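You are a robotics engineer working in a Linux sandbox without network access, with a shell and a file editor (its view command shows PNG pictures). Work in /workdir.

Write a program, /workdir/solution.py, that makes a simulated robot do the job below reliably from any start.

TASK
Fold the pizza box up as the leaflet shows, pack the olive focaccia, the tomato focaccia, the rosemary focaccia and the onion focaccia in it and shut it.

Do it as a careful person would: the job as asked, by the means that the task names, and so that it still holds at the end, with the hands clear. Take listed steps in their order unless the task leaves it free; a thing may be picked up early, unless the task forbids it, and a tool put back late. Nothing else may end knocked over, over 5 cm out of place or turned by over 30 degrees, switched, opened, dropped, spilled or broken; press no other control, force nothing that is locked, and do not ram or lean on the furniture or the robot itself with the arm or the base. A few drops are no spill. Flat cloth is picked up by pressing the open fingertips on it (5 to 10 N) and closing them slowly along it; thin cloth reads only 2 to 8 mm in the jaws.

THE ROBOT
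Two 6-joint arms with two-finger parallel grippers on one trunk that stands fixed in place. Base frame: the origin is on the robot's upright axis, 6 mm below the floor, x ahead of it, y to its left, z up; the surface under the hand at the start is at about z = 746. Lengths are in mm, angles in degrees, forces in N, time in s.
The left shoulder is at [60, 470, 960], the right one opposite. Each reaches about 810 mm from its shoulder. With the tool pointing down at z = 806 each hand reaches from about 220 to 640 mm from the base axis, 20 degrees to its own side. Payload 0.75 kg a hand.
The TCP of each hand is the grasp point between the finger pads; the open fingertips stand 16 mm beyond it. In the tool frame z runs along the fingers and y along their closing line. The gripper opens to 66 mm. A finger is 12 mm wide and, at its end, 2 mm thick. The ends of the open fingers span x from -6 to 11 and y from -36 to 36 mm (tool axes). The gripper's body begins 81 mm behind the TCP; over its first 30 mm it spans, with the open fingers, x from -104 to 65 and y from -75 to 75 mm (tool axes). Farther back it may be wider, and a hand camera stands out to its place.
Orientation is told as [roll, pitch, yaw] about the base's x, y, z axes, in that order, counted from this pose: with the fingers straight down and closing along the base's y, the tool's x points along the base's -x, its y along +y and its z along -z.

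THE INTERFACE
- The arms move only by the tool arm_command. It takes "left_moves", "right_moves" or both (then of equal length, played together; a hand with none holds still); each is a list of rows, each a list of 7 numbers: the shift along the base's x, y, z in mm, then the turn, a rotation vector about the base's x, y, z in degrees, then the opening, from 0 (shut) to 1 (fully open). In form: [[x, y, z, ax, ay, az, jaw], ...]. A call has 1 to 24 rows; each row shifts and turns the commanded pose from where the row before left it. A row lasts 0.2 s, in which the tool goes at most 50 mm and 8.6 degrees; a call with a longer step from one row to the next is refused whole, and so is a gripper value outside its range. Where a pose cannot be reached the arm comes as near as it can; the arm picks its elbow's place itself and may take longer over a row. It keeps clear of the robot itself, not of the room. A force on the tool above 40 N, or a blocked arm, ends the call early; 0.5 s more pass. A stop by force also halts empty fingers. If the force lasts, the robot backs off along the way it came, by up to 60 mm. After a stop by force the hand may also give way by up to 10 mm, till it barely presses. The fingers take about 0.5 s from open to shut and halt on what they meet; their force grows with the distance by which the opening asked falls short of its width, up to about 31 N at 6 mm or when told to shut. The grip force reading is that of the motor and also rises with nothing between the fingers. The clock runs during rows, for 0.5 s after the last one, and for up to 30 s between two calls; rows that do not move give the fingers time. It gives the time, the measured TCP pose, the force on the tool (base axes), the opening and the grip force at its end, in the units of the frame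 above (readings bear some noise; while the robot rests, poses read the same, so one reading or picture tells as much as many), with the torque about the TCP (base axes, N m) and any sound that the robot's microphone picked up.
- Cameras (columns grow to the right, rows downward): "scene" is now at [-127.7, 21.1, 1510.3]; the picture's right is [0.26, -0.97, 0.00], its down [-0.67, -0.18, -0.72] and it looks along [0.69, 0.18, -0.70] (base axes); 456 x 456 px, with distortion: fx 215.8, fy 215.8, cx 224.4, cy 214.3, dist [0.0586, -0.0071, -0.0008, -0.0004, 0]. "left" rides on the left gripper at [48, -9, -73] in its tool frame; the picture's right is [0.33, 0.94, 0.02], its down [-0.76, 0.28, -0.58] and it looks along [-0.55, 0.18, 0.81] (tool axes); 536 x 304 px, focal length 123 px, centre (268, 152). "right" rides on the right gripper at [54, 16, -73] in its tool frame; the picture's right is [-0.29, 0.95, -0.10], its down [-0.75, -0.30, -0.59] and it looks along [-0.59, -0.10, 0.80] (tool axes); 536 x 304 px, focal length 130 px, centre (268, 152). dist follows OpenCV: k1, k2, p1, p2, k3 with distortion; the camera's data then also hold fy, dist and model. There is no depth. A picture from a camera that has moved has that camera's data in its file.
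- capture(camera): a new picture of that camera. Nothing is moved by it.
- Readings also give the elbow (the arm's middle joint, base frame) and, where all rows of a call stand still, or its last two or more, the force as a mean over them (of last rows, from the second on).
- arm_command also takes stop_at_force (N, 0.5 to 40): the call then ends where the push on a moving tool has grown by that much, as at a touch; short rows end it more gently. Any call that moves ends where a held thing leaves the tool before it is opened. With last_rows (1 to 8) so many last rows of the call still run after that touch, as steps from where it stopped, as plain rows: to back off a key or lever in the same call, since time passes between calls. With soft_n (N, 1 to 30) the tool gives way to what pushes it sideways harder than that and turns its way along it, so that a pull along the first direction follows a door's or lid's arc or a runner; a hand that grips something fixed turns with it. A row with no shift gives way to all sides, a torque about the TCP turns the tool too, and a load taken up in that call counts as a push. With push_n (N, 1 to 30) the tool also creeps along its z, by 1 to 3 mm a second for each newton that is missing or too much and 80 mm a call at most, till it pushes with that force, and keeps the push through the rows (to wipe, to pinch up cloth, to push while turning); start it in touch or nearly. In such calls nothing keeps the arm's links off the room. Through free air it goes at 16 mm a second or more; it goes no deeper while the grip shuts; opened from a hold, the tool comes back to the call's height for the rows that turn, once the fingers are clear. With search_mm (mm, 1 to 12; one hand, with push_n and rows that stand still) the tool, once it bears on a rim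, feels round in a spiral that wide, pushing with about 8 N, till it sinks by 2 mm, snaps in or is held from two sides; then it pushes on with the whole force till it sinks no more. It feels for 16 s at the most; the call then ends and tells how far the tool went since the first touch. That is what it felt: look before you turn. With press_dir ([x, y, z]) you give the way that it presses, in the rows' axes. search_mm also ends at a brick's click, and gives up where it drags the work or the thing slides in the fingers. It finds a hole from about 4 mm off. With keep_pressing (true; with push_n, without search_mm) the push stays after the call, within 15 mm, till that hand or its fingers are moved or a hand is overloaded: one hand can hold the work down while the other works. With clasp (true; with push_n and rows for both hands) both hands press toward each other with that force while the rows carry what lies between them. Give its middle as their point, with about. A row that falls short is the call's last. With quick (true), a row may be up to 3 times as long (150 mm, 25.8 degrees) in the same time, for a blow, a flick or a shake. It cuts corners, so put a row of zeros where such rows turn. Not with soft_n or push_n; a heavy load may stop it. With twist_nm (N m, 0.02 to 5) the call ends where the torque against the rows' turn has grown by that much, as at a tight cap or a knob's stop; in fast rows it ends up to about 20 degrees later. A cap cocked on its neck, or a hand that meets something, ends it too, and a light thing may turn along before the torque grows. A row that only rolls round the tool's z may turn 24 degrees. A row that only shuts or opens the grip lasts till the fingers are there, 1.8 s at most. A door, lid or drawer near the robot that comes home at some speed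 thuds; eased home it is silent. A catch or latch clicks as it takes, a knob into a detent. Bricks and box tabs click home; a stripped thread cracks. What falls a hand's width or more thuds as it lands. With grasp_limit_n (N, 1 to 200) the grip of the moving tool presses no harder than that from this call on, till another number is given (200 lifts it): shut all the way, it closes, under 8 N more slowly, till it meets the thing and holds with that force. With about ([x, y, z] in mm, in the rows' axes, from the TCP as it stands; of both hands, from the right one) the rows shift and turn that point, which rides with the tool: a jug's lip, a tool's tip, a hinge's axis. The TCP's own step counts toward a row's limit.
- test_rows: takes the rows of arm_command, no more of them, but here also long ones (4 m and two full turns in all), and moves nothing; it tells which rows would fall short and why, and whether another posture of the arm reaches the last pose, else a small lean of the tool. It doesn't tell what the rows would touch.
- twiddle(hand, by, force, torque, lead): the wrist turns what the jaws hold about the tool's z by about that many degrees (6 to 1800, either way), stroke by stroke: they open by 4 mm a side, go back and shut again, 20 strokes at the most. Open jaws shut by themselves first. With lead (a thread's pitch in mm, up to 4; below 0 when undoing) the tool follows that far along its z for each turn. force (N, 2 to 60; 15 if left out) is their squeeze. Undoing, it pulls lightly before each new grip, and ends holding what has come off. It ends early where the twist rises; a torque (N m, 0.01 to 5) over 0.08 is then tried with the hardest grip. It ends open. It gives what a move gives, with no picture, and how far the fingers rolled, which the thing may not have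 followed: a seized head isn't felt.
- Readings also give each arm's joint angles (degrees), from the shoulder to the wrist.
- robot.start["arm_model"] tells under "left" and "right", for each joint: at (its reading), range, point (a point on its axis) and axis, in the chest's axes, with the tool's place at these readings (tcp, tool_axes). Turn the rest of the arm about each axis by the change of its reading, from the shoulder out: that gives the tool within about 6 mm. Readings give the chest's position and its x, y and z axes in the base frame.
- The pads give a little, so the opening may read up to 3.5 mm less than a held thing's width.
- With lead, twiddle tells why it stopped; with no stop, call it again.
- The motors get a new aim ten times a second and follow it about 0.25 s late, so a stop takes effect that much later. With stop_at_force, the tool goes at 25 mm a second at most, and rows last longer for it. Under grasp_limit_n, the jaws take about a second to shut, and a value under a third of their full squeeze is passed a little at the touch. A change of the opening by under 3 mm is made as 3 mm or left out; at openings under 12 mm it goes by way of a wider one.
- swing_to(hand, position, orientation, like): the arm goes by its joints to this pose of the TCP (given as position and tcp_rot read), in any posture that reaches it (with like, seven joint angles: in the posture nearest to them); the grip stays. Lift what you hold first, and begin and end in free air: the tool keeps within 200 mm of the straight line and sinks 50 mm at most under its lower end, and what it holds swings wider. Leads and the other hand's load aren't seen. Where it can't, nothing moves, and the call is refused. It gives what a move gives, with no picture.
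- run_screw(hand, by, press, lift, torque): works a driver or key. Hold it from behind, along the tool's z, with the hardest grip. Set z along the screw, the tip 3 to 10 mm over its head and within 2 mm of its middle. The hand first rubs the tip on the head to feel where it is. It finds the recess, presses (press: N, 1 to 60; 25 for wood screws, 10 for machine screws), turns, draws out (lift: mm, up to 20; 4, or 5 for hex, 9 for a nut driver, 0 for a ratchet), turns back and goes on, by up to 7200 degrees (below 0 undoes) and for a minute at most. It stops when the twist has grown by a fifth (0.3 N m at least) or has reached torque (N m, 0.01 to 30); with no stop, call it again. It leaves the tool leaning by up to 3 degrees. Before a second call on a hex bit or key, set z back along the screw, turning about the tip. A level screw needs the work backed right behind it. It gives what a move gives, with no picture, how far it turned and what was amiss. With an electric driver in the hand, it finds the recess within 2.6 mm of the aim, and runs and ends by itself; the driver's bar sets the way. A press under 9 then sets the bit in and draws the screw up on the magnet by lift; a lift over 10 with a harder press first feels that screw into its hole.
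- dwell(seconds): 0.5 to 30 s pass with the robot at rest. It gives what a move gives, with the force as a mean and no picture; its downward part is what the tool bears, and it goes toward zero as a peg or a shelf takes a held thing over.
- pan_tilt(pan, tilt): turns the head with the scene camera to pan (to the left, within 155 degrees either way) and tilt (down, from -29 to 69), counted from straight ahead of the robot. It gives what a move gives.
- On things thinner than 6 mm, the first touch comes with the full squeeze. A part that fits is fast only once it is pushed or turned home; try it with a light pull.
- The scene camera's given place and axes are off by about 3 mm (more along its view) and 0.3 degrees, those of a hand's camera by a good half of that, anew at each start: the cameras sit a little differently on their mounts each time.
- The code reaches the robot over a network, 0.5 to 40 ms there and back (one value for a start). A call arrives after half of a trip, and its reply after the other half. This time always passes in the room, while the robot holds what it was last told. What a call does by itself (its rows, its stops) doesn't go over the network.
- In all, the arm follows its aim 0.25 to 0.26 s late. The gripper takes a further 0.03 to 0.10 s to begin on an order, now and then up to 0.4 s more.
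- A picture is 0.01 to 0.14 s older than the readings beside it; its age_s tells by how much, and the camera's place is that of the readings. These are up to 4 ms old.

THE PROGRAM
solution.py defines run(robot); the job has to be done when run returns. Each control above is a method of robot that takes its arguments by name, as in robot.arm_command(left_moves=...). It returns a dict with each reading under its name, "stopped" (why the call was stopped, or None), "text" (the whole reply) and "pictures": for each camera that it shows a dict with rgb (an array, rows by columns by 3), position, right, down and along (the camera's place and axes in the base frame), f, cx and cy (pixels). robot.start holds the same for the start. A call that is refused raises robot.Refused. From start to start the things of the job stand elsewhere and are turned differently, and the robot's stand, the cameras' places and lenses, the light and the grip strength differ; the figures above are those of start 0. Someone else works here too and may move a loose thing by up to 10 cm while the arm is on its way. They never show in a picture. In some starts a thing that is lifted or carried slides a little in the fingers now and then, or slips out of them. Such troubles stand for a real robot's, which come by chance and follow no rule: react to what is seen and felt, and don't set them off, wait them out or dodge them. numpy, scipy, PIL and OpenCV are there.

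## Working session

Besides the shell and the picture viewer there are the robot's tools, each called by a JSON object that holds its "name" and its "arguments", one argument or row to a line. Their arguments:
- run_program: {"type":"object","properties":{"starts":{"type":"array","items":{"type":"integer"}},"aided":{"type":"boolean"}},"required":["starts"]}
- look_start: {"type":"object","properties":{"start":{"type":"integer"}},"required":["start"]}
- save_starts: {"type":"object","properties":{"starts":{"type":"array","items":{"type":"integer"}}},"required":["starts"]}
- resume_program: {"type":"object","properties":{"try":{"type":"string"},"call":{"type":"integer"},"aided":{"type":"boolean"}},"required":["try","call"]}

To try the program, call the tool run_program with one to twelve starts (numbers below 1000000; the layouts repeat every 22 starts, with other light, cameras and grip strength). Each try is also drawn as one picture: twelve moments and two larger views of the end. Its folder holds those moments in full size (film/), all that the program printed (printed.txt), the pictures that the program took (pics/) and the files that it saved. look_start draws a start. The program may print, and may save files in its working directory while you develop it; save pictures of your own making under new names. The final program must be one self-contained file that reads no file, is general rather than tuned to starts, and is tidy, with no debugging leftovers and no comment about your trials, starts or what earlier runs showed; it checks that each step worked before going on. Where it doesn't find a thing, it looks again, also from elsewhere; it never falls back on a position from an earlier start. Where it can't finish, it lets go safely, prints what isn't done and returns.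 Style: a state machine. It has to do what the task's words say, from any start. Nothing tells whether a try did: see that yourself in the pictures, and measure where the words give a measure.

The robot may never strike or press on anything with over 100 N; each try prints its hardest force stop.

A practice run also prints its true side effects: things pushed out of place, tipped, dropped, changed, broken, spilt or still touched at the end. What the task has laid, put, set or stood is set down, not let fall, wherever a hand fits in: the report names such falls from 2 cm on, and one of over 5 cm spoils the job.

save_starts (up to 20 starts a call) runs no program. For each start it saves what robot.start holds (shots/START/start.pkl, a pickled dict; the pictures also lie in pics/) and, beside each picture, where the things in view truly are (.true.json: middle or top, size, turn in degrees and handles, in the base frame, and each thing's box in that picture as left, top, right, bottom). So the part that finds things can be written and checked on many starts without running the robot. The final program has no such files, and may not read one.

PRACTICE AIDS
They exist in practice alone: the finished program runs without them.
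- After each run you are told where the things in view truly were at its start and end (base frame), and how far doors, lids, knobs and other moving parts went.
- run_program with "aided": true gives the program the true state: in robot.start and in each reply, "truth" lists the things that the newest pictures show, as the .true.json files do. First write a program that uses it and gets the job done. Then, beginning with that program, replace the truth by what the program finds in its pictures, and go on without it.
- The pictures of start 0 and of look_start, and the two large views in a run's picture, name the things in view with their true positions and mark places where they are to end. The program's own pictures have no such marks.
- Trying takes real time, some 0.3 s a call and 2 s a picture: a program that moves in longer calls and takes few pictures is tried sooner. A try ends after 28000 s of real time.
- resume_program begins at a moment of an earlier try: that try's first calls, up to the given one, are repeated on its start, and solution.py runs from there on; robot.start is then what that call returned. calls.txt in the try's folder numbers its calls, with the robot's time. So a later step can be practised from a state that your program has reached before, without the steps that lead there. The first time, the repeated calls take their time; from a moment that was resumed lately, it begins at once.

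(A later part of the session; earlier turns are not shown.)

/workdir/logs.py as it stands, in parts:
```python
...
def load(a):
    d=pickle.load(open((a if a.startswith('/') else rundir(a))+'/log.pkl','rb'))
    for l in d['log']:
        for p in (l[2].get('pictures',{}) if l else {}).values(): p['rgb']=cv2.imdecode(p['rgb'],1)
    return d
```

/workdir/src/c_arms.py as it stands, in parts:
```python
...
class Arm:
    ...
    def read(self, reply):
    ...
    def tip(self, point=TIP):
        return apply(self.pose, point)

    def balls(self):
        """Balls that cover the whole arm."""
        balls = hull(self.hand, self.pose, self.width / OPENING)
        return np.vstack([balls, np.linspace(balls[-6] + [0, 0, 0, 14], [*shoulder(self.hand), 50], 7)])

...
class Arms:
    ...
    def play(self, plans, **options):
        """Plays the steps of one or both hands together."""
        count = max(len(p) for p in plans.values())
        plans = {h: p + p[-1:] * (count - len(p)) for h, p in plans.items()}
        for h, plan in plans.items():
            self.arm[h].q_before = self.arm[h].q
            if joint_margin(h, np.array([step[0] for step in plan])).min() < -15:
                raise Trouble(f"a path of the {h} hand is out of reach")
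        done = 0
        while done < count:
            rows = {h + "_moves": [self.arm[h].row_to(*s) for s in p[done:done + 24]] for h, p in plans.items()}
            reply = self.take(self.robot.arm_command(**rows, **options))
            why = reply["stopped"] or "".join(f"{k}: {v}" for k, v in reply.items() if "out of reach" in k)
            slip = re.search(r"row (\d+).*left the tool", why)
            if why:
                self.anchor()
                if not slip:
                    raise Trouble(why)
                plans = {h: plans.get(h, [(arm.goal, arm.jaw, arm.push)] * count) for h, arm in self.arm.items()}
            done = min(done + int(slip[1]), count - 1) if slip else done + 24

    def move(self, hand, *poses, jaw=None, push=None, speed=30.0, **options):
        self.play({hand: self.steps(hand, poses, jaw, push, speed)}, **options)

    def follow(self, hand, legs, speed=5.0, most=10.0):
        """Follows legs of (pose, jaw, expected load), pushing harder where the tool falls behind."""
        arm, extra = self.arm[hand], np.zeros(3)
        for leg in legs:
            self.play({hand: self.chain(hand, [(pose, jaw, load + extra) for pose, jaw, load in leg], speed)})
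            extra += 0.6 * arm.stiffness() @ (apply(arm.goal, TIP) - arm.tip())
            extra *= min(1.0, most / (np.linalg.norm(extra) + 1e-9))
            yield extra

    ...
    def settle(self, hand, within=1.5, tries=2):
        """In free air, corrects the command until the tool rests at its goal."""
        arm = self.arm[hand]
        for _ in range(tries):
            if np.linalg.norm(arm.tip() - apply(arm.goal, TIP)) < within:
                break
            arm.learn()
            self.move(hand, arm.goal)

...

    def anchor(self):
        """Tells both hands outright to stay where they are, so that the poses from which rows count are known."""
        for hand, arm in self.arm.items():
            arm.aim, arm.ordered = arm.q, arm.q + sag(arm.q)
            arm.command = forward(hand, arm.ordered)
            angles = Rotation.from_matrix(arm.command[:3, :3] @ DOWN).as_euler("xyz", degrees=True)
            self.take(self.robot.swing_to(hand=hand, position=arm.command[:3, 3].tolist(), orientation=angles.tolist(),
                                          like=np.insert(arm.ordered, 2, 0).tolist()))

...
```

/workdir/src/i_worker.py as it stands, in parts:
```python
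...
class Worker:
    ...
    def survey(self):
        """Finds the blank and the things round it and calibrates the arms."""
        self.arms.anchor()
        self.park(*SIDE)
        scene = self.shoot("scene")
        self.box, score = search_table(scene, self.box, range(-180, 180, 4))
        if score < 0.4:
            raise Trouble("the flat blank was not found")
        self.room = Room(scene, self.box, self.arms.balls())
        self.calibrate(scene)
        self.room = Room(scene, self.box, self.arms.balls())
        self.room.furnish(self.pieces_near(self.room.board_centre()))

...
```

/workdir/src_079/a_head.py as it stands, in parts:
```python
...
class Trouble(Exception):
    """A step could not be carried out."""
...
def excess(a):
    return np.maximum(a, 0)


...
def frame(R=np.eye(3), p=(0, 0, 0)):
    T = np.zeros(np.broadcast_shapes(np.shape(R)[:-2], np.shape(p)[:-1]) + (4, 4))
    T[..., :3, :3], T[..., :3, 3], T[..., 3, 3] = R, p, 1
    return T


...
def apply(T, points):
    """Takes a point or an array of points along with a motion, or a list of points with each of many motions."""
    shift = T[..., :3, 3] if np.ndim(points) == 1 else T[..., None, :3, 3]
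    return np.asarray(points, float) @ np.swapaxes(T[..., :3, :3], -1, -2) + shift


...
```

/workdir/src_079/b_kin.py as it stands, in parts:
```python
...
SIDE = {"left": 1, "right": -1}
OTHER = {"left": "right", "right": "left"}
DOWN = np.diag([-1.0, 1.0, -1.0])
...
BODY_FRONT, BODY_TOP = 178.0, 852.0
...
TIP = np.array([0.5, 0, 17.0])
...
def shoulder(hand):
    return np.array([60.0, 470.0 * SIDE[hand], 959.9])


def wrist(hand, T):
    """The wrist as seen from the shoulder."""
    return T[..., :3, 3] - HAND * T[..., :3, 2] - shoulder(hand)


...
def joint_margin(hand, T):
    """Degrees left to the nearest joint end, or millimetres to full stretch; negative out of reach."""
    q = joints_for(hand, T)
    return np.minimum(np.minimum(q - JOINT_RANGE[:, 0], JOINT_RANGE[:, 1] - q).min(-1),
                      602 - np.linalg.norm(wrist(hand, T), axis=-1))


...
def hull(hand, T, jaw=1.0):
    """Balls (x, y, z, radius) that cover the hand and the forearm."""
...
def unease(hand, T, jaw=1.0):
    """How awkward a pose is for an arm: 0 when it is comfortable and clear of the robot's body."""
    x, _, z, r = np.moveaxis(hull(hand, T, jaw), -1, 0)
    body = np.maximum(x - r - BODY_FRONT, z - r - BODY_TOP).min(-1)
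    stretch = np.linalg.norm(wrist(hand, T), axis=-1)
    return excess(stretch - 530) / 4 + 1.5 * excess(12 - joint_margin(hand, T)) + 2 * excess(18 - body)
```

{"name": "run_program", "arguments": {
  "starts": [0,1,2,4],
  "aided": true
}}

```text
start 0: the program ran to its end; ended at 31 s after 14 calls; force stops 0; side effects: none; picture: runs/080_start0/film.png
truly, at the start (base frame, mm): pizza box middle [386.0, 265.0, 748.0], turned -14.0 degrees; olive focaccia middle [342.0, -114.0, 770.0], turned -11.0 degrees; pizza box inside top [387.0, 267.0, 749.0], turned -14.0 degrees; tomato focaccia middle [394.0, -64.0, 770.0], turned 48.0 degrees; rosemary focaccia middle [465.0, -84.0, 770.0], turned -84.0 degrees; onion focaccia middle [404.0, -181.0, 770.0], turned -129.0 degrees; pizza box front wall middle [361.0, 163.0, 748.0], turned to -0.0 degrees (shut 90.0, open 0.0); pizza box wall top middle [354.0, 136.0, 748.0], turned to -0.0 degrees (shut 90.0, open 0.0); pizza box inner wall middle [348.0, 110.0, 748.0], turned to -0.0 degrees (shut 90.0, open 0.0); pizza box left front ear middle [239.0, 191.0, 748.0], turned to -0.0 degrees (shut 90.0, open 0.0); pizza box left side middle [264.0, 295.0, 748.0], turned to 0.0 degrees (shut 90.0, open 0.0); pizza box right front ear middle [483.0, 131.0, 748.0], turned to -0.0 degrees (shut 90.0, open 0.0); pizza box right side middle [508.0, 235.0, 748.0], turned to 0.0 degrees (shut 90.0, open 0.0); pizza box back wall middle [412.0, 368.0, 748.0], turned to -0.0 degrees (shut 90.0, open 0.0); serving board middle [404.0, -99.0, 753.0], turned 144.0 degrees; pizza box left back ear middle [290.0, 397.0, 748.0], turned to 0.0 degrees (shut 90.0, open 0.0)
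truly, at the end (base frame, mm): pizza box middle [386.0, 265.0, 748.0], turned -14.0 degrees; olive focaccia middle [342.0, -114.0, 770.0], turned -11.0 degrees; pizza box inside top [387.0, 267.0, 749.0], turned -14.0 degrees; tomato focaccia middle [394.0, -64.0, 770.0], turned 48.0 degrees; rosemary focaccia middle [465.0, -84.0, 770.0], turned -84.0 degrees; onion focaccia middle [404.0, -181.0, 770.0], turned -129.0 degrees; pizza box left back ear middle [290.0, 397.0, 748.0], turned to 0.0 degrees (shut 90.0, open 0.0); pizza box left side middle [264.0, 295.0, 748.0], turned to 0.0 degrees (shut 90.0, open 0.0); pizza box left lid wing middle [324.0, 496.0, 748.0], turned to 0.0 degrees (shut 90.0, open 0.0); pizza box back wall middle [412.0, 368.0, 748.0], turned to -0.0 degrees (shut 90.0, open 0.0); pizza box left front ear middle [239.0, 191.0, 748.0], turned to -0.0 degrees (shut 90.0, open 0.0); pizza box lid middle [436.0, 466.0, 748.0], turned to 0.0 degrees (shut 90.0, open 0.0); pizza box lid flap middle [458.0, 559.0, 748.0], turned to 0.0 degrees (shut 90.0, open 0.0); pizza box front wall middle [361.0, 163.0, 748.0], turned to -0.0 degrees (shut 90.0, open 0.0); pizza box wall top middle [354.0, 136.0, 748.0], turned to -0.0 degrees (shut 90.0, open 0.0); pizza box right back ear middle [533.0, 337.0, 748.0], turned to 0.0 degrees (shut 90.0, open 0.0)
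truly, parts that move: pizza box front wall turns from 90 (shut) to 0 (open) degrees: -0 at the start, -0 to -0 on the way, -0 at the end; pizza box wall top turns from 90 (shut) to 0 (open) degrees: -0 at the start, -0 to -0 on the way, -0 at the end; pizza box inner wall turns from 90 (shut) to 0 (open) degrees: -0 at the start, -0 to -0 on the way, -0 at the end; pizza box left front ear turns from 90 (shut) to 0 (open) degrees: -0 at the start, -0 to -0 on the way, -0 at the end; pizza box left side turns from 90 (shut) to 0 (open) degrees: 0 at the start, 0 to 0 on the way, 0 at the end; pizza box right front ear turns from 90 (shut) to 0 (open) degrees: -0 at the start, -0 to -0 on the way, -0 at the end; pizza box right side turns from 90 (shut) to 0 (open) degrees: 0 at the start, 0 to 0 on the way, 0 at the end; pizza box back wall turns from 90 (shut) to 0 (open) degrees: -0 at the start, -0 to -0 on the way, -0 at the end
#14 TROUBLE left hand out of reach, approached as far as the arm can: row 7 (row 7: the arm would meet [386 265]y-14
[]

start 1: the program ran to its end; ended at 12 s after 8 calls; force stops 0; side effects: none; picture: runs/080_start1/film.png
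truly, at the start (base frame, mm): pizza box middle [329.0, 178.0, 740.0], turned -3.0 degrees; olive focaccia middle [541.0, -69.0, 762.0], turned 117.0 degrees; pizza box inside top [329.0, 180.0, 742.0], turned -3.0 degrees; tomato focaccia middle [457.0, -201.0, 762.0], turned 95.0 degrees; rosemary focaccia middle [576.0, -173.0, 762.0], turned 74.0 degrees; onion focaccia middle [447.0, -108.0, 762.0], turned -21.0 degrees; pizza box back wall middle [334.0, 284.0, 740.0], turned to -0.0 degrees (shut 90.0, open 0.0); pizza box right side middle [454.0, 171.0, 740.0], turned to 0.0 degrees (shut 90.0, open 0.0); serving board middle [504.0, -144.0, 745.0], turned -65.0 degrees; pizza box right back ear middle [460.0, 276.0, 740.0], turned to 0.0 degrees (shut 90.0, open 0.0); pizza box front wall middle [323.0, 73.0, 740.0], turned to -0.0 degrees (shut 90.0, open 0.0); pizza box right front ear middle [448.0, 64.0, 740.0], turned to -0.0 degrees (shut 90.0, open 0.0); pizza box wall top middle [321.0, 45.0, 740.0], turned to -0.0 degrees (shut 90.0, open 0.0); pizza box left side middle [203.0, 185.0, 740.0], turned to 0.0 degrees (shut 90.0, open 0.0); pizza box left back ear middle [209.0, 290.0, 740.0], turned to 0.0 degrees (shut 90.0, open 0.0); pizza box lid middle [340.0, 384.0, 740.0], turned to 0.0 degrees (shut 90.0, open 0.0)
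truly, at the end (base frame, mm): pizza box middle [329.0, 178.0, 740.0], turned -3.0 degrees; olive focaccia middle [541.0, -69.0, 762.0], turned 117.0 degrees; pizza box inside top [329.0, 180.0, 742.0], turned -3.0 degrees; tomato focaccia middle [457.0, -201.0, 762.0], turned 95.0 degrees; rosemary focaccia middle [576.0, -173.0, 762.0], turned 74.0 degrees; onion focaccia middle [447.0, -108.0, 762.0], turned -21.0 degrees; pizza box left lid wing middle [225.0, 394.0, 740.0], turned to 0.0 degrees (shut 90.0, open 0.0); pizza box lid flap middle [345.0, 480.0, 740.0], turned to 0.0 degrees (shut 90.0, open 0.0); pizza box left back ear middle [209.0, 290.0, 740.0], turned to 0.0 degrees (shut 90.0, open 0.0); pizza box lid middle [340.0, 384.0, 740.0], turned to 0.0 degrees (shut 90.0, open 0.0); pizza box back wall middle [334.0, 284.0, 740.0], turned to -0.0 degrees (shut 90.0, open 0.0); serving board middle [504.0, -144.0, 745.0], turned -65.0 degrees; pizza box left side middle [203.0, 185.0, 740.0], turned to 0.0 degrees (shut 90.0, open 0.0); pizza box right lid wing middle [456.0, 381.0, 740.0], turned to 0.0 degrees (shut 90.0, open 0.0)
truly, parts that move: pizza box back wall turns from 90 (shut) to 0 (open) degrees: -0 at the start, -0 to -0 on the way, -0 at the end; pizza box right side turns from 90 (shut) to 0 (open) degrees: 0 at the start, 0 to 0 on the way, 0 at the end; pizza box right back ear turns from 90 (shut) to 0 (open) degrees: 0 at the start, 0 to 0 on the way, 0 at the end; pizza box front wall turns from 90 (shut) to 0 (open) degrees: -0 at the start, -0 to -0 on the way, -0 at the end; pizza box right front ear turns from 90 (shut) to 0 (open) degrees: -0 at the start, -0 to -0 on the way, -0 at the end; pizza box wall top turns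 from 90 (shut) to 0 (open) degrees: -0 at the start, -0 to -0 on the way, -0 at the end; pizza box left side turns from 90 (shut) to 0 (open) degrees: 0 at the start, 0 to 0 on the way, 0 at the end; pizza box left back ear turns from 90 (shut) to 0 (open) degrees: 0 at the start, 0 to 0 on the way, 0 at the end
#8 TROUBLE left hand out of reach, approached as far as the arm can: row 14 (row 14: the arm would me [329 178]y-3
[]

start 2: the program ran to its end; ended at 43 s after 18 calls; force stops 0; side effects: none; picture: runs/080_start2/film.png
truly, at the start (base frame, mm): pizza box middle [349.0, 39.0, 732.0], turned -9.0 degrees; olive focaccia middle [582.0, -261.0, 754.0], turned 118.0 degrees; pizza box inside top [349.0, 41.0, 734.0], turned -9.0 degrees; tomato focaccia middle [548.0, -138.0, 754.0], turned -117.0 degrees; rosemary focaccia middle [505.0, -203.0, 754.0], turned -36.0 degrees; onion focaccia middle [615.0, -192.0, 754.0], turned 158.0 degrees; pizza box back wall middle [365.0, 144.0, 732.0], turned to -0.0 degrees (shut 90.0, open 0.0); pizza box left side middle [225.0, 58.0, 732.0], turned to 0.0 degrees (shut 90.0, open 0.0); pizza box front wall middle [333.0, -66.0, 732.0], turned to -0.0 degrees (shut 90.0, open 0.0); pizza box right side middle [473.0, 20.0, 732.0], turned to 0.0 degrees (shut 90.0, open 0.0); pizza box left back ear middle [241.0, 162.0, 732.0], turned to 0.0 degrees (shut 90.0, open 0.0); pizza box right back ear middle [489.0, 124.0, 732.0], turned to 0.0 degrees (shut 90.0, open 0.0); pizza box wall top middle [329.0, -93.0, 732.0], turned to -0.0 degrees (shut 90.0, open 0.0); pizza box lid middle [380.0, 243.0, 732.0], turned to 0.0 degrees (shut 90.0, open 0.0); pizza box left front ear middle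 [209.0, -48.0, 732.0], turned to -0.0 degrees (shut 90.0, open 0.0); pizza box inner wall middle [325.0, -119.0, 732.0], turned to -0.0 degrees (shut 90.0, open 0.0)
truly, at the end (base frame, mm): pizza box middle [349.0, 39.0, 732.0], turned -9.0 degrees; olive focaccia middle [582.0, -261.0, 754.0], turned 118.0 degrees; pizza box inside top [349.0, 41.0, 734.0], turned -9.0 degrees; tomato focaccia middle [548.0, -138.0, 754.0], turned -117.0 degrees; rosemary focaccia middle [505.0, -203.0, 754.0], turned -36.0 degrees; onion focaccia middle [615.0, -192.0, 754.0], turned 158.0 degrees; pizza box left lid wing middle [267.0, 263.0, 732.0], turned to 0.0 degrees (shut 90.0, open 0.0); pizza box lid flap middle [395.0, 338.0, 732.0], turned to 0.0 degrees (shut 90.0, open 0.0); pizza box lid middle [380.0, 243.0, 732.0], turned to 0.0 degrees (shut 90.0, open 0.0); pizza box left back ear middle [241.0, 162.0, 732.0], turned to 0.0 degrees (shut 90.0, open 0.0); pizza box back wall middle [365.0, 144.0, 732.0], turned to -0.0 degrees (shut 90.0, open 0.0); pizza box inner wall middle [325.0, -119.0, 732.0], turned to -0.0 degrees (shut 90.0, open 0.0); pizza box right lid wing middle [495.0, 229.0, 732.0], turned to 0.0 degrees (shut 90.0, open 0.0); pizza box wall top middle [329.0, -93.0, 732.0], turned to -0.0 degrees (shut 90.0, open 0.0); serving board middle [566.0, -195.0, 737.0], turned -31.0 degrees; pizza box left side middle [225.0, 58.0, 732.0], turned to 0.0 degrees (shut 90.0, open 0.0)
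truly, parts that move: pizza box back wall turns from 90 (shut) to 0 (open) degrees: -0 at the start, -0 to -0 on the way, -0 at the end; pizza box left side turns from 90 (shut) to 0 (open) degrees: 0 at the start, 0 to 0 on the way, 0 at the end; pizza box front wall turns from 90 (shut) to 0 (open) degrees: -0 at the start, -0 to -0 on the way, -0 at the end; pizza box right side turns from 90 (shut) to 0 (open) degrees: 0 at the start, 0 to 0 on the way, 0 at the end; pizza box left back ear turns from 90 (shut) to 0 (open) degrees: 0 at the start, 0 to 0 on the way, 0 at the end; pizza box right back ear turns from 90 (shut) to 0 (open) degrees: 0 at the start, 0 to 0 on the way, 0 at the end; pizza box wall top turns from 90 (shut) to 0 (open) degrees: -0 at the start, -0 to -0 on the way, -0 at the end; pizza box lid turns from 90 (shut) to 0 (open) degrees: 0 at the start, 0 to 0 on the way, 0 at the end
#18 TROUBLE left hand out of reach, approached as far as the arm can: row 18 (row 18: the arm would me [349 39]y-9
[]

start 4: the program ran to its end; ended at 54 s after 24 calls; force stops 0; side effects: none; picture: runs/080_start4/film.png
truly, at the start (base frame, mm): pizza box middle [447.0, 167.0, 746.0], turned -11.0 degrees; olive focaccia middle [276.0, -319.0, 766.0], turned 147.0 degrees; pizza box inside top [448.0, 169.0, 747.0], turned -11.0 degrees; tomato focaccia middle [362.0, -326.0, 766.0], turned 167.0 degrees; rosemary focaccia middle [384.0, -241.0, 766.0], turned 145.0 degrees; onion focaccia middle [286.0, -219.0, 766.0], turned 100.0 degrees; pizza box inner wall middle [416.0, 11.0, 746.0], turned to -0.0 degrees (shut 90.0, open 0.0); pizza box wall top middle [421.0, 37.0, 746.0], turned to -0.0 degrees (shut 90.0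, open 0.0); pizza box left front ear middle [303.0, 87.0, 746.0], turned to -0.0 degrees (shut 90.0, open 0.0); pizza box front wall middle [426.0, 64.0, 746.0], turned to -0.0 degrees (shut 90.0, open 0.0); serving board middle [335.0, -274.0, 750.0], turned -4.0 degrees; pizza box left side middle [324.0, 192.0, 746.0], turned to 0.0 degrees (shut 90.0, open 0.0); pizza box right front ear middle [549.0, 37.0, 746.0], turned to -0.0 degrees (shut 90.0, open 0.0); pizza box right side middle [571.0, 142.0, 746.0], turned to 0.0 degrees (shut 90.0, open 0.0); pizza box left back ear middle [345.0, 295.0, 746.0], turned to 0.0 degrees (shut 90.0, open 0.0); pizza box back wall middle [469.0, 271.0, 746.0], turned to -0.0 degrees (shut 90.0, open 0.0)
truly, at the end (base frame, mm): pizza box middle [447.0, 167.0, 746.0], turned -11.0 degrees; olive focaccia middle [276.0, -319.0, 766.0], turned 147.0 degrees; pizza box inside top [448.0, 169.0, 747.0], turned -11.0 degrees; tomato focaccia middle [362.0, -326.0, 766.0], turned 167.0 degrees; rosemary focaccia middle [384.0, -241.0, 766.0], turned 145.0 degrees; onion focaccia middle [286.0, -219.0, 766.0], turned 100.0 degrees; pizza box left lid wing middle [376.0, 396.0, 746.0], turned to 0.0 degrees (shut 90.0, open 0.0); pizza box left back ear middle [345.0, 295.0, 746.0], turned to 0.0 degrees (shut 90.0, open 0.0); serving board middle [335.0, -274.0, 750.0], turned -4.0 degrees; pizza box left side middle [324.0, 192.0, 746.0], turned to 0.0 degrees (shut 90.0, open 0.0); pizza box lid middle [489.0, 370.0, 746.0], turned to 0.0 degrees (shut 90.0, open 0.0); pizza box back wall middle [469.0, 271.0, 746.0], turned to -0.0 degrees (shut 90.0, open 0.0); pizza box lid flap middle [508.0, 464.0, 746.0], turned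 to 0.0 degrees (shut 90.0, open 0.0); pizza box left front ear middle [303.0, 87.0, 746.0], turned to -0.0 degrees (shut 90.0, open 0.0); pizza box right lid wing middle [602.0, 350.0, 746.0], turned to 0.0 degrees (shut 90.0, open 0.0); pizza box right back ear middle [591.0, 246.0, 746.0], turned to 0.0 degrees (shut 90.0, open 0.0)
truly, parts that move: pizza box inner wall turns from 90 (shut) to 0 (open) degrees: -0 at the start, -0 to -0 on the way, -0 at the end; pizza box wall top turns from 90 (shut) to 0 (open) degrees: -0 at the start, -0 to -0 on the way, -0 at the end; pizza box left front ear turns from 90 (shut) to 0 (open) degrees: -0 at the start, -0 to -0 on the way, -0 at the end; pizza box front wall turns from 90 (shut) to 0 (open) degrees: -0 at the start, -0 to -0 on the way, -0 at the end; pizza box left side turns from 90 (shut) to 0 (open) degrees: 0 at the start, 0 to 0 on the way, 0 at the end; pizza box right front ear turns from 90 (shut) to 0 (open) degrees: -0 at the start, -0 to -0 on the way, -0 at the end; pizza box right side turns from 90 (shut) to 0 (open) degrees: 0 at the start, 0 to 0 on the way, 0 at the end; pizza box left back ear turns from 90 (shut) to 0 (open) degrees: 0 at the start, 0 to 0 on the way, 0 at the end
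#24 TROUBLE left hand out of reach, approached as far as the arm can: row 21 (row 21: the arm would me [447 167]y-12
[]
```

```bash
cd /workdir && python3 - <<'E'
import logs,numpy as np
exec(open('src/a_head.py').read()+open('src/b_kin.py').read())
np.set_printoptions(precision=0,suppress=True,linewidth=200)
for s in (0,1,2,4):
    L=logs.load(f'080_{s}')['log'];n,kw,o=L[-2][:3]
    print([v for k,v in o.items() if 'reach' in k])
    T=frame(Rotation.from_euler('xyz',o['left_tcp_rot'],degrees=True).as_matrix()@DOWN,o['left_position'])
    print(T[:3,3],T[:3,2]*100,T[:3,0]*100,'q',np.delete(o['left_joint angles'],2),'wrist',wrist('left',T)+shoulder('left'),len(kw['left_moves']),o['right_position'])
    b=hull('left',T);d=np.linalg.norm(b[:,:2]-[60,470],axis=1)-b[:,3];i=d[:-6].argmin();print(b[i],d[i],unease('left',T))
E
```

```text
[]Traceback (most recent call last):
  File "<stdin>", line 8, in <module>
KeyError: 'left_moves'
```

```bash
cd /workdir && cat > oor.py <<'E'
import logs,numpy as np,sys
exec(open('src/a_head.py').read()+open('src/b_kin.py').read())
np.set_printoptions(precision=0,suppress=True,linewidth=200)
for r in sys.argv[1:]:
  for i,l in enumerate(logs.load(r)['log']):
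    if not l: continue
    n,kw,o=l[:3]
    for k,v in o.items():
      if 'reach' in k:
        h=k.split()[0];print(r,i+1,h,v[:170])
        T=frame(Rotation.from_euler('xyz',o[h+'_tcp_rot'],degrees=True).as_matrix()@DOWN,o[h+'_position'])
        print(T[:3,3],T[:3,2]*100,T[:3,0]*100,'q',np.delete(o[h+'_joint angles'],2),'wrist',wrist(h,T)+shoulder(h),len(kw[h+'_moves']),o[OTHER[h]+'_position'],unease(h,T).round())
E
python3 oor.py 080_0 080_1 080_2 080_4
```

```text
080_0 11 left row 7 (row 7: the arm would meet the robot's body; short by 5.0 mm and 4.0 degrees)
[224. 422. 898.] [ 51.   7. -86.] [27. 93. 24.] q [ 45. -46. 164. -34.  48. -45.] wrist [ 123.  407. 1069.] 10 [311.0, -400.7, 964.8] 1.0
080_1 5 left row 14 (row 14: the arm would meet the robot's body; short by 10.0 mm and 4.0 degrees)
[137. 530. 926.] [  5. -50. -86.] [-100.   -3.   -4.] q [-67. -27. 148.  14.  86. -70.] wrist [ 127.  630. 1098.] 24 [309.4, -400.0, 966.9] 0.0
080_2 15 left row 18 (row 18: the arm would meet the robot's body; short by 4.0 mm and 0.0 degrees)
[225. 421. 903.] [ 41. -33. -85.] [-21. -94.  27.] q [-11. -48. 164.  33.  48.  51.] wrist [ 144.  487. 1073.] 20 [310.0, -400.1, 966.8] 0.0
080_4 21 left row 21 (row 21: the arm would meet the robot's body; short by 4.0 mm and 1.0 degrees)
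[267. 387. 909.] [ 81. -13. -57.] [-34.  70. -63.] q [ 53. -39. 173. -90.  35.  79.] wrist [ 104.  412. 1022.] 24 [309.9, -400.6, 966.3] 10.0
```

```bash
cd /workdir && python3 - <<'E'
p='/workdir/src/c_arms.py';s=open(p).read()
a=s.index('            why = reply["stopped"]');b=s.index('    def move(self')
s=s[:a]+'''            slip = re.search(r"row (\\d+).*left the tool", reply["stopped"] or "")
            if reply["stopped"]:
                self.anchor(*SIDE)
                if not slip:
                    raise Trouble(reply["stopped"])
                plans = {h: plans.get(h, [(arm.goal, arm.jaw, arm.push)] * count) for h, arm in self.arm.items()}
            for hand in SIDE:
                if any(key.startswith(hand) and "out of reach" in key for key in reply):
                    self.anchor(hand)
                    if np.linalg.norm(self.arm[hand].lag()) > 25:
                        raise Trouble(f"the {hand} hand fell short of its goal")
            done = min(done + int(slip[1]), count - 1) if slip else done + 24

'''+s[b:]
s=s.replace('''    def anchor(self):
        """Tells both hands outright''','''    def anchor(self, *hands):
        """Tells hands outright''').replace('''        for hand, arm in self.arm.items():
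            arm.aim, arm.ordered''','''        for hand in hands:
            arm = self.arm[hand]
            arm.aim, arm.ordered''')
s=s.replace('''    def balls(self):
        """Balls that cover the whole arm."""''','''    def lag(self):
        return apply(self.goal, TIP) - self.tip()

    def balls(self):
        """Balls that cover the whole arm."""''').replace("(apply(arm.goal, TIP) - arm.tip())","arm.lag()").replace("np.linalg.norm(arm.tip() - apply(arm.goal, TIP))","np.linalg.norm(arm.lag())")
open(p,'w').write(s)
p='/workdir/src/i_worker.py';s=open(p).read()
s=s.replace("self.arms.anchor()","self.arms.anchor(*SIDE)")
open(p,'w').write(s)
p='/workdir/src/b_kin.py';s=open(p).read()
a=s.index('    x, _, z, r = np.moveaxis')
s=s[:a]+'''    x, y, z, r = np.moveaxis(hull(hand, T, jaw)[..., :-6, :], -1, 0)
    sx, sy, sz = shoulder(hand)
    slab, pedestal = np.maximum(x - BODY_FRONT, z - BODY_TOP), np.maximum(np.hypot(x - sx, y - sy) - 68, z - sz - 55)
    body = (np.minimum(slab, pedestal) - r).min(-1)
    stretch = np.linalg.norm(wrist(hand, T), axis=-1)
    return excess(stretch - 530) / 4 + excess(195 - stretch) / 2 + 1.5 * excess(12 - joint_margin(hand, T)) + 2 * excess(18 - body)
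'''
open(p,'w').write(s)
E
grep -n "arm.lag\|lag" src/c_arms.py src/j_skills.py | head -20; cat plan0.py off.py
```

```text
src/c_arms.py:44:    def lag(self):
src/c_arms.py:80:        """In free air, splits each joint's lag behind its command into friction and sag."""
src/c_arms.py:81:        lag = self.ordered - self.q - self.strain(self.q)
src/c_arms.py:83:        held = np.clip(self.bias, lag - JOINT_FRICTION, lag + JOINT_FRICTION)
src/c_arms.py:84:        self.bias += 0.6 * (np.where(sliding, lag - JOINT_FRICTION * np.sign(self.sense), held) - self.bias)
src/c_arms.py:85:        self.sense = np.clip((lag - self.bias) / JOINT_FRICTION, -1, 1)
src/c_arms.py:149:                    if np.linalg.norm(self.arm[hand].lag()) > 25:
src/c_arms.py:161:            extra += 0.6 * arm.stiffness() @ arm.lag()
src/c_arms.py:178:            if np.linalg.norm(arm.lag()) < within:
src/j_skills.py:14:        idle, lag = arm.force, arm.tip()[2] - apply(arm.goal, TIP)[2]
src/j_skills.py:17:            if arm.tip()[2] - apply(arm.goal, TIP)[2] - max(lag, 0) > 3:
from cam import *
import time,sys
exec(open('/workdir/off.py').read())
TP=pickle.load(open('/workdir/true_poses.pkl','rb'))
for s in map(int,sys.argv[1:]):
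    st=start(s);c,y=TP[s];b=Box(frame(rz(np.degrees(y)),c));sh=Shot('scene',st['pictures']['scene'],None,c[2])
    R=Room(sh,b,np.vstack([Arm(h,st).balls() for h in SIDE]))
    R.furnish([frame(rz(t['yaw']),t['centre']) for n,t in truth(s).items() if n.endswith('focaccia') and 'goal' not in n])
    P=Planner(R);T=b.pose;t=time.time();o=f'{s}:'
    for k in range(len(STEPS)):
        N=P.better_place(k,T)
        if N is not None: T=N;o+=f' ({T[0,3]:.0f},{T[1,3]:.0f},{atan2d(T[1,0],T[0,0]):.0f})'
        o+=f' {(50*place_costs(R,k,raised(T,-T[2,3])[None])[0])**(1/3):.0f}'
    print(o,f'[{time.time()-t:.0f}s]',flush=True)
import glob,numpy as np
exec(''.join(open(f).read() for f in sorted(glob.glob('/workdir/src/[a-w]_*.py')) if 'old' not in f))
np.set_printoptions(precision=0,suppress=True,linewidth=220)
```

```bash
cd /workdir && ls && wc -l src/* && cat mk.sh && cat src/a_head.py src/b_kin.py
```

```text
__pycache__
a.txt
b.txt
cal0.py
cal1.py
cal2.py
cal3.py
cam.py
det.py
fit0.py
geo_truth.py
handview.py
kin0.py
lg.py
lib0.py
logs.py
mk.sh
mont.py
off.py
old
oor.py
pics
plan0.py
res.py
runs
seq.py
shots
show.sh
solution.py
src
src_065
src_066
src_069
src_079
start0
stiff.py
summ.py
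summ2.py
t.py
topview.py
trk.py
trk2.py
trk3.py
true_poses.pkl
tv.py
  102 src/a_head.py
  108 src/b_kin.py
  207 src/c_arms.py
  112 src/d_box.py
  159 src/e_sight.py
   91 src/f_room.py
  158 src/g_strokes.py
   96 src/h_plan.py
  142 src/i_worker.py
  451 src/j_skills.py
   99 src/x_dev.py
 1725 total
#!/bin/bash
cd /workdir; cat src/[a-x]_*.py - > solution.py; python3 -m py_compile solution.py
"""Folds a pizza box from its flat blank, packs four focaccias in it and shuts it."""
import collections
import functools
import itertools
import re

import cv2
import numpy as np
from scipy.interpolate import interp1d
from scipy.ndimage import distance_transform_edt, map_coordinates
from scipy.spatial.distance import cdist
from scipy.spatial.transform import Rotation


class Trouble(Exception):
    """A step could not be carried out."""


# ---------------------------------------------------------------- geometry

EX, EY, EZ = np.eye(3)
ZERO = np.zeros(3)


def sind(a):
    return np.sin(np.radians(a))


def cosd(a):
    return np.cos(np.radians(a))


def acosd(c):
    return np.degrees(np.arccos(np.clip(c, -1, 1)))


def atan2d(y, x):
    return np.degrees(np.arctan2(y, x))


def wrap(a, period=360.0):
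    return (a + period / 2) % period - period / 2


def excess(a):
    return np.maximum(a, 0)


def unit(v):
    v = np.asarray(v, float)
    return v / (np.linalg.norm(v, axis=-1, keepdims=True) + 1e-12)


def axis_turn(axis, angle):
    R = np.zeros(np.shape(angle) + (3, 3))
    i, j = (axis + 1) % 3, (axis + 2) % 3
    R[..., axis, axis] = 1
    R[..., i, i] = R[..., j, j] = cosd(angle)
    R[..., j, i] = sind(angle)
    R[..., i, j] = -R[..., j, i]
    return R


rx, ry, rz = (functools.partial(axis_turn, axis) for axis in range(3))


def turn(vector):
    """Rotation matrix of a rotation vector in degrees."""
    return cv2.Rodrigues(np.radians(np.asarray(vector, float)))[0]


def turn_vector(R):
    return Rotation.from_matrix(R).as_rotvec(degrees=True)


def frame(R=np.eye(3), p=(0, 0, 0)):
    T = np.zeros(np.broadcast_shapes(np.shape(R)[:-2], np.shape(p)[:-1]) + (4, 4))
    T[..., :3, :3], T[..., :3, 3], T[..., 3, 3] = R, p, 1
    return T


def inverse(T):
    return frame(T[:3, :3].T, -T[:3, :3].T @ T[:3, 3])


def apply(T, points):
    """Takes a point or an array of points along with a motion, or a list of points with each of many motions."""
    shift = T[..., :3, 3] if np.ndim(points) == 1 else T[..., None, :3, 3]
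    return np.asarray(points, float) @ np.swapaxes(T[..., :3, :3], -1, -2) + shift


def about(R, point):
    """The rigid motion that turns by R about a point."""
    return frame(R, np.asarray(point, float) - R @ point)


def blend(A, B, s, point=(0, 0, 0)):
    """The pose a share s of the way from A to B; the given tool point goes straight."""
    R = turn(s * turn_vector(B[:3, :3] @ A[:3, :3].T)) @ A[:3, :3]
    return frame(R, (1 - s) * apply(A, point) + s * apply(B, point) - R @ point)




# ---------------------------------------------------------------- arm kinematics (for one pose or an array of them)

SIDE = {"left": 1, "right": -1}
OTHER = {"left": "right", "right": "left"}
DOWN = np.diag([-1.0, 1.0, -1.0])
FLANGE = np.array([[0, 0, 1.0], [0, 1, 0], [-1, 0, 0]])
UPPER_ARM, FOREARM, HAND = np.array([59.55, 0, 300.0]), 300.0, 199.8
JOINT_RANGE = np.array([[-175, 175], [-104, 70], [2, 178], [-175, 175], [0, 126], [-175, 175]])
BODY_FRONT, BODY_TOP = 178.0, 852.0
OPENING = 66.0
TIP = np.array([0.5, 0, 17.0])
FINGERS = np.array([(a * (5.5 + 0.37 * d), b * (2 + 0.36 * d), -d) for d in range(0, 61, 2) for a in (1, -1) for b in (1, -1)])


def shoulder(hand):
    return np.array([60.0, 470.0 * SIDE[hand], 959.9])


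def wrist(hand, T):
    """The wrist as seen from the shoulder."""
    return T[..., :3, 3] - HAND * T[..., :3, 2] - shoulder(hand)


def forward(hand, q):
    """TCP pose at the six joint angles q."""
    s, q = -SIDE[hand], np.moveaxis(q, -1, 0)
    upper = rz(s * q[0]) @ ry(q[1])
    fore = upper @ ry(q[2] - 90)
    tool = fore @ rx(s * q[3]) @ ry(q[4]) @ rx(s * q[5])
    return frame(tool @ FLANGE, shoulder(hand) + upper @ UPPER_ARM + FOREARM * fore[..., 0] + HAND * tool[..., 0])


def joints_for(hand, T):
    """Elbow-up joint angles for a TCP pose."""
    s, w = -SIDE[hand], wrist(hand, T)
    a, b, d = np.linalg.norm(UPPER_ARM), FOREARM, np.linalg.norm(w, axis=-1)
    crank, azimuth = atan2d(UPPER_ARM[0], UPPER_ARM[2]), atan2d(w[..., 1], w[..., 0])
    lift = acosd(w[..., 2] / d) - crank - acosd((a * a + d * d - b * b) / (2 * a * d))
    bend = 180 + crank - acosd((a * a + b * b - d * d) / (2 * a * b))
    M = ry(90 - lift - bend) @ rz(-azimuth) @ T[..., :3, :3] @ FLANGE.T
    return np.stack([s * azimuth, lift, bend, s * atan2d(M[..., 1, 0], -M[..., 2, 0]),
                     acosd(M[..., 0, 0]), s * atan2d(M[..., 0, 1], M[..., 0, 2])], -1)


def joint_margin(hand, T):
    """Degrees left to the nearest joint end, or millimetres to full stretch; negative out of reach."""
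    q = joints_for(hand, T)
    return np.minimum(np.minimum(q - JOINT_RANGE[:, 0], JOINT_RANGE[:, 1] - q).min(-1),
                      602 - np.linalg.norm(wrist(hand, T), axis=-1))


def attitude(yaw, lean=0.0, toward=0.0):
    """Tool turned by yaw about the upright, its tips then swung by lean toward an azimuth."""
    return rz(toward) @ ry(-lean) @ rz(yaw - toward) @ DOWN


def tip_at(place, R, point=TIP):
    """TCP pose that puts a tool point at a place."""
    return frame(R, np.asarray(place, float) - R @ point)


def pad(side, jaw=1.0):
    """Tool point at the end of one finger's pad."""
    return TIP + [0, side * jaw * OPENING / 2, 0]


def raised(T, height):
    return frame(p=height * EZ) @ T


def drawn_back(T, distance):
    return T @ frame(p=-distance * EZ)


def hull(hand, T, jaw=1.0):
    """Balls (x, y, z, radius) that cover the hand and the forearm."""
    w = jaw * OPENING / 2
    finger = [(0, 2, 12, 6), (0, 4, 0, 10), (9, 7, -18, 11), (-9, 7, -18, 11), (15, 11, -40, 14), (-15, 11, -40, 14), (0, 11, -60, 18)]
    balls = np.array([(x, s * (w + y), z, r) for s in (1, -1) for x, y, z, r in finger]
                     + [(0, y, -86, 22) for y in (-56, -28, 0, 28, 56)]
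                     + [(48, 10, -84, 21), (48, -10, -84, 21), (-96, 0, -117, 34), (-55, 0, -117, 26)]
                     + [(0, 0, z, 40) for z in (-125, -160, -200)], float)
    centres, q = apply(T, balls[:, :3]), joints_for(hand, T)
    elbow = shoulder(hand) + rz(-SIDE[hand] * q[..., 0]) @ ry(q[..., 1]) @ UPPER_ARM
    centres = np.concatenate([centres, np.linspace(elbow, centres[..., -1, :], 6, False, axis=-2)], -2)
    return np.insert(centres, 3, np.r_[balls[:, 3], [36] * 6], -1)


def sweep(hand, poses):
    return hull(hand, np.array(list(poses))).reshape(-1, 4)


def gap(a, b):
    """Least distance from a set of balls, or from each of many sets, to the balls b."""
    flat = a.reshape(-1, 4)
    return ((cdist(flat[:, :3], b[:, :3]) - b[:, 3]).min(1, initial=1e3) - flat[:, 3]).reshape(a.shape[:-1]).min(-1)


def unease(hand, T, jaw=1.0):
    """How awkward a pose is for an arm: 0 when it is comfortable and clear of the robot's body."""
    x, y, z, r = np.moveaxis(hull(hand, T, jaw)[..., :-6, :], -1, 0)
    sx, sy, sz = shoulder(hand)
    slab, pedestal = np.maximum(x - BODY_FRONT, z - BODY_TOP), np.maximum(np.hypot(x - sx, y - sy) - 68, z - sz - 55)
    body = (np.minimum(slab, pedestal) - r).min(-1)
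    stretch = np.linalg.norm(wrist(hand, T), axis=-1)
    return excess(stretch - 530) / 4 + excess(195 - stretch) / 2 + 1.5 * excess(12 - joint_margin(hand, T)) + 2 * excess(18 - body)
```

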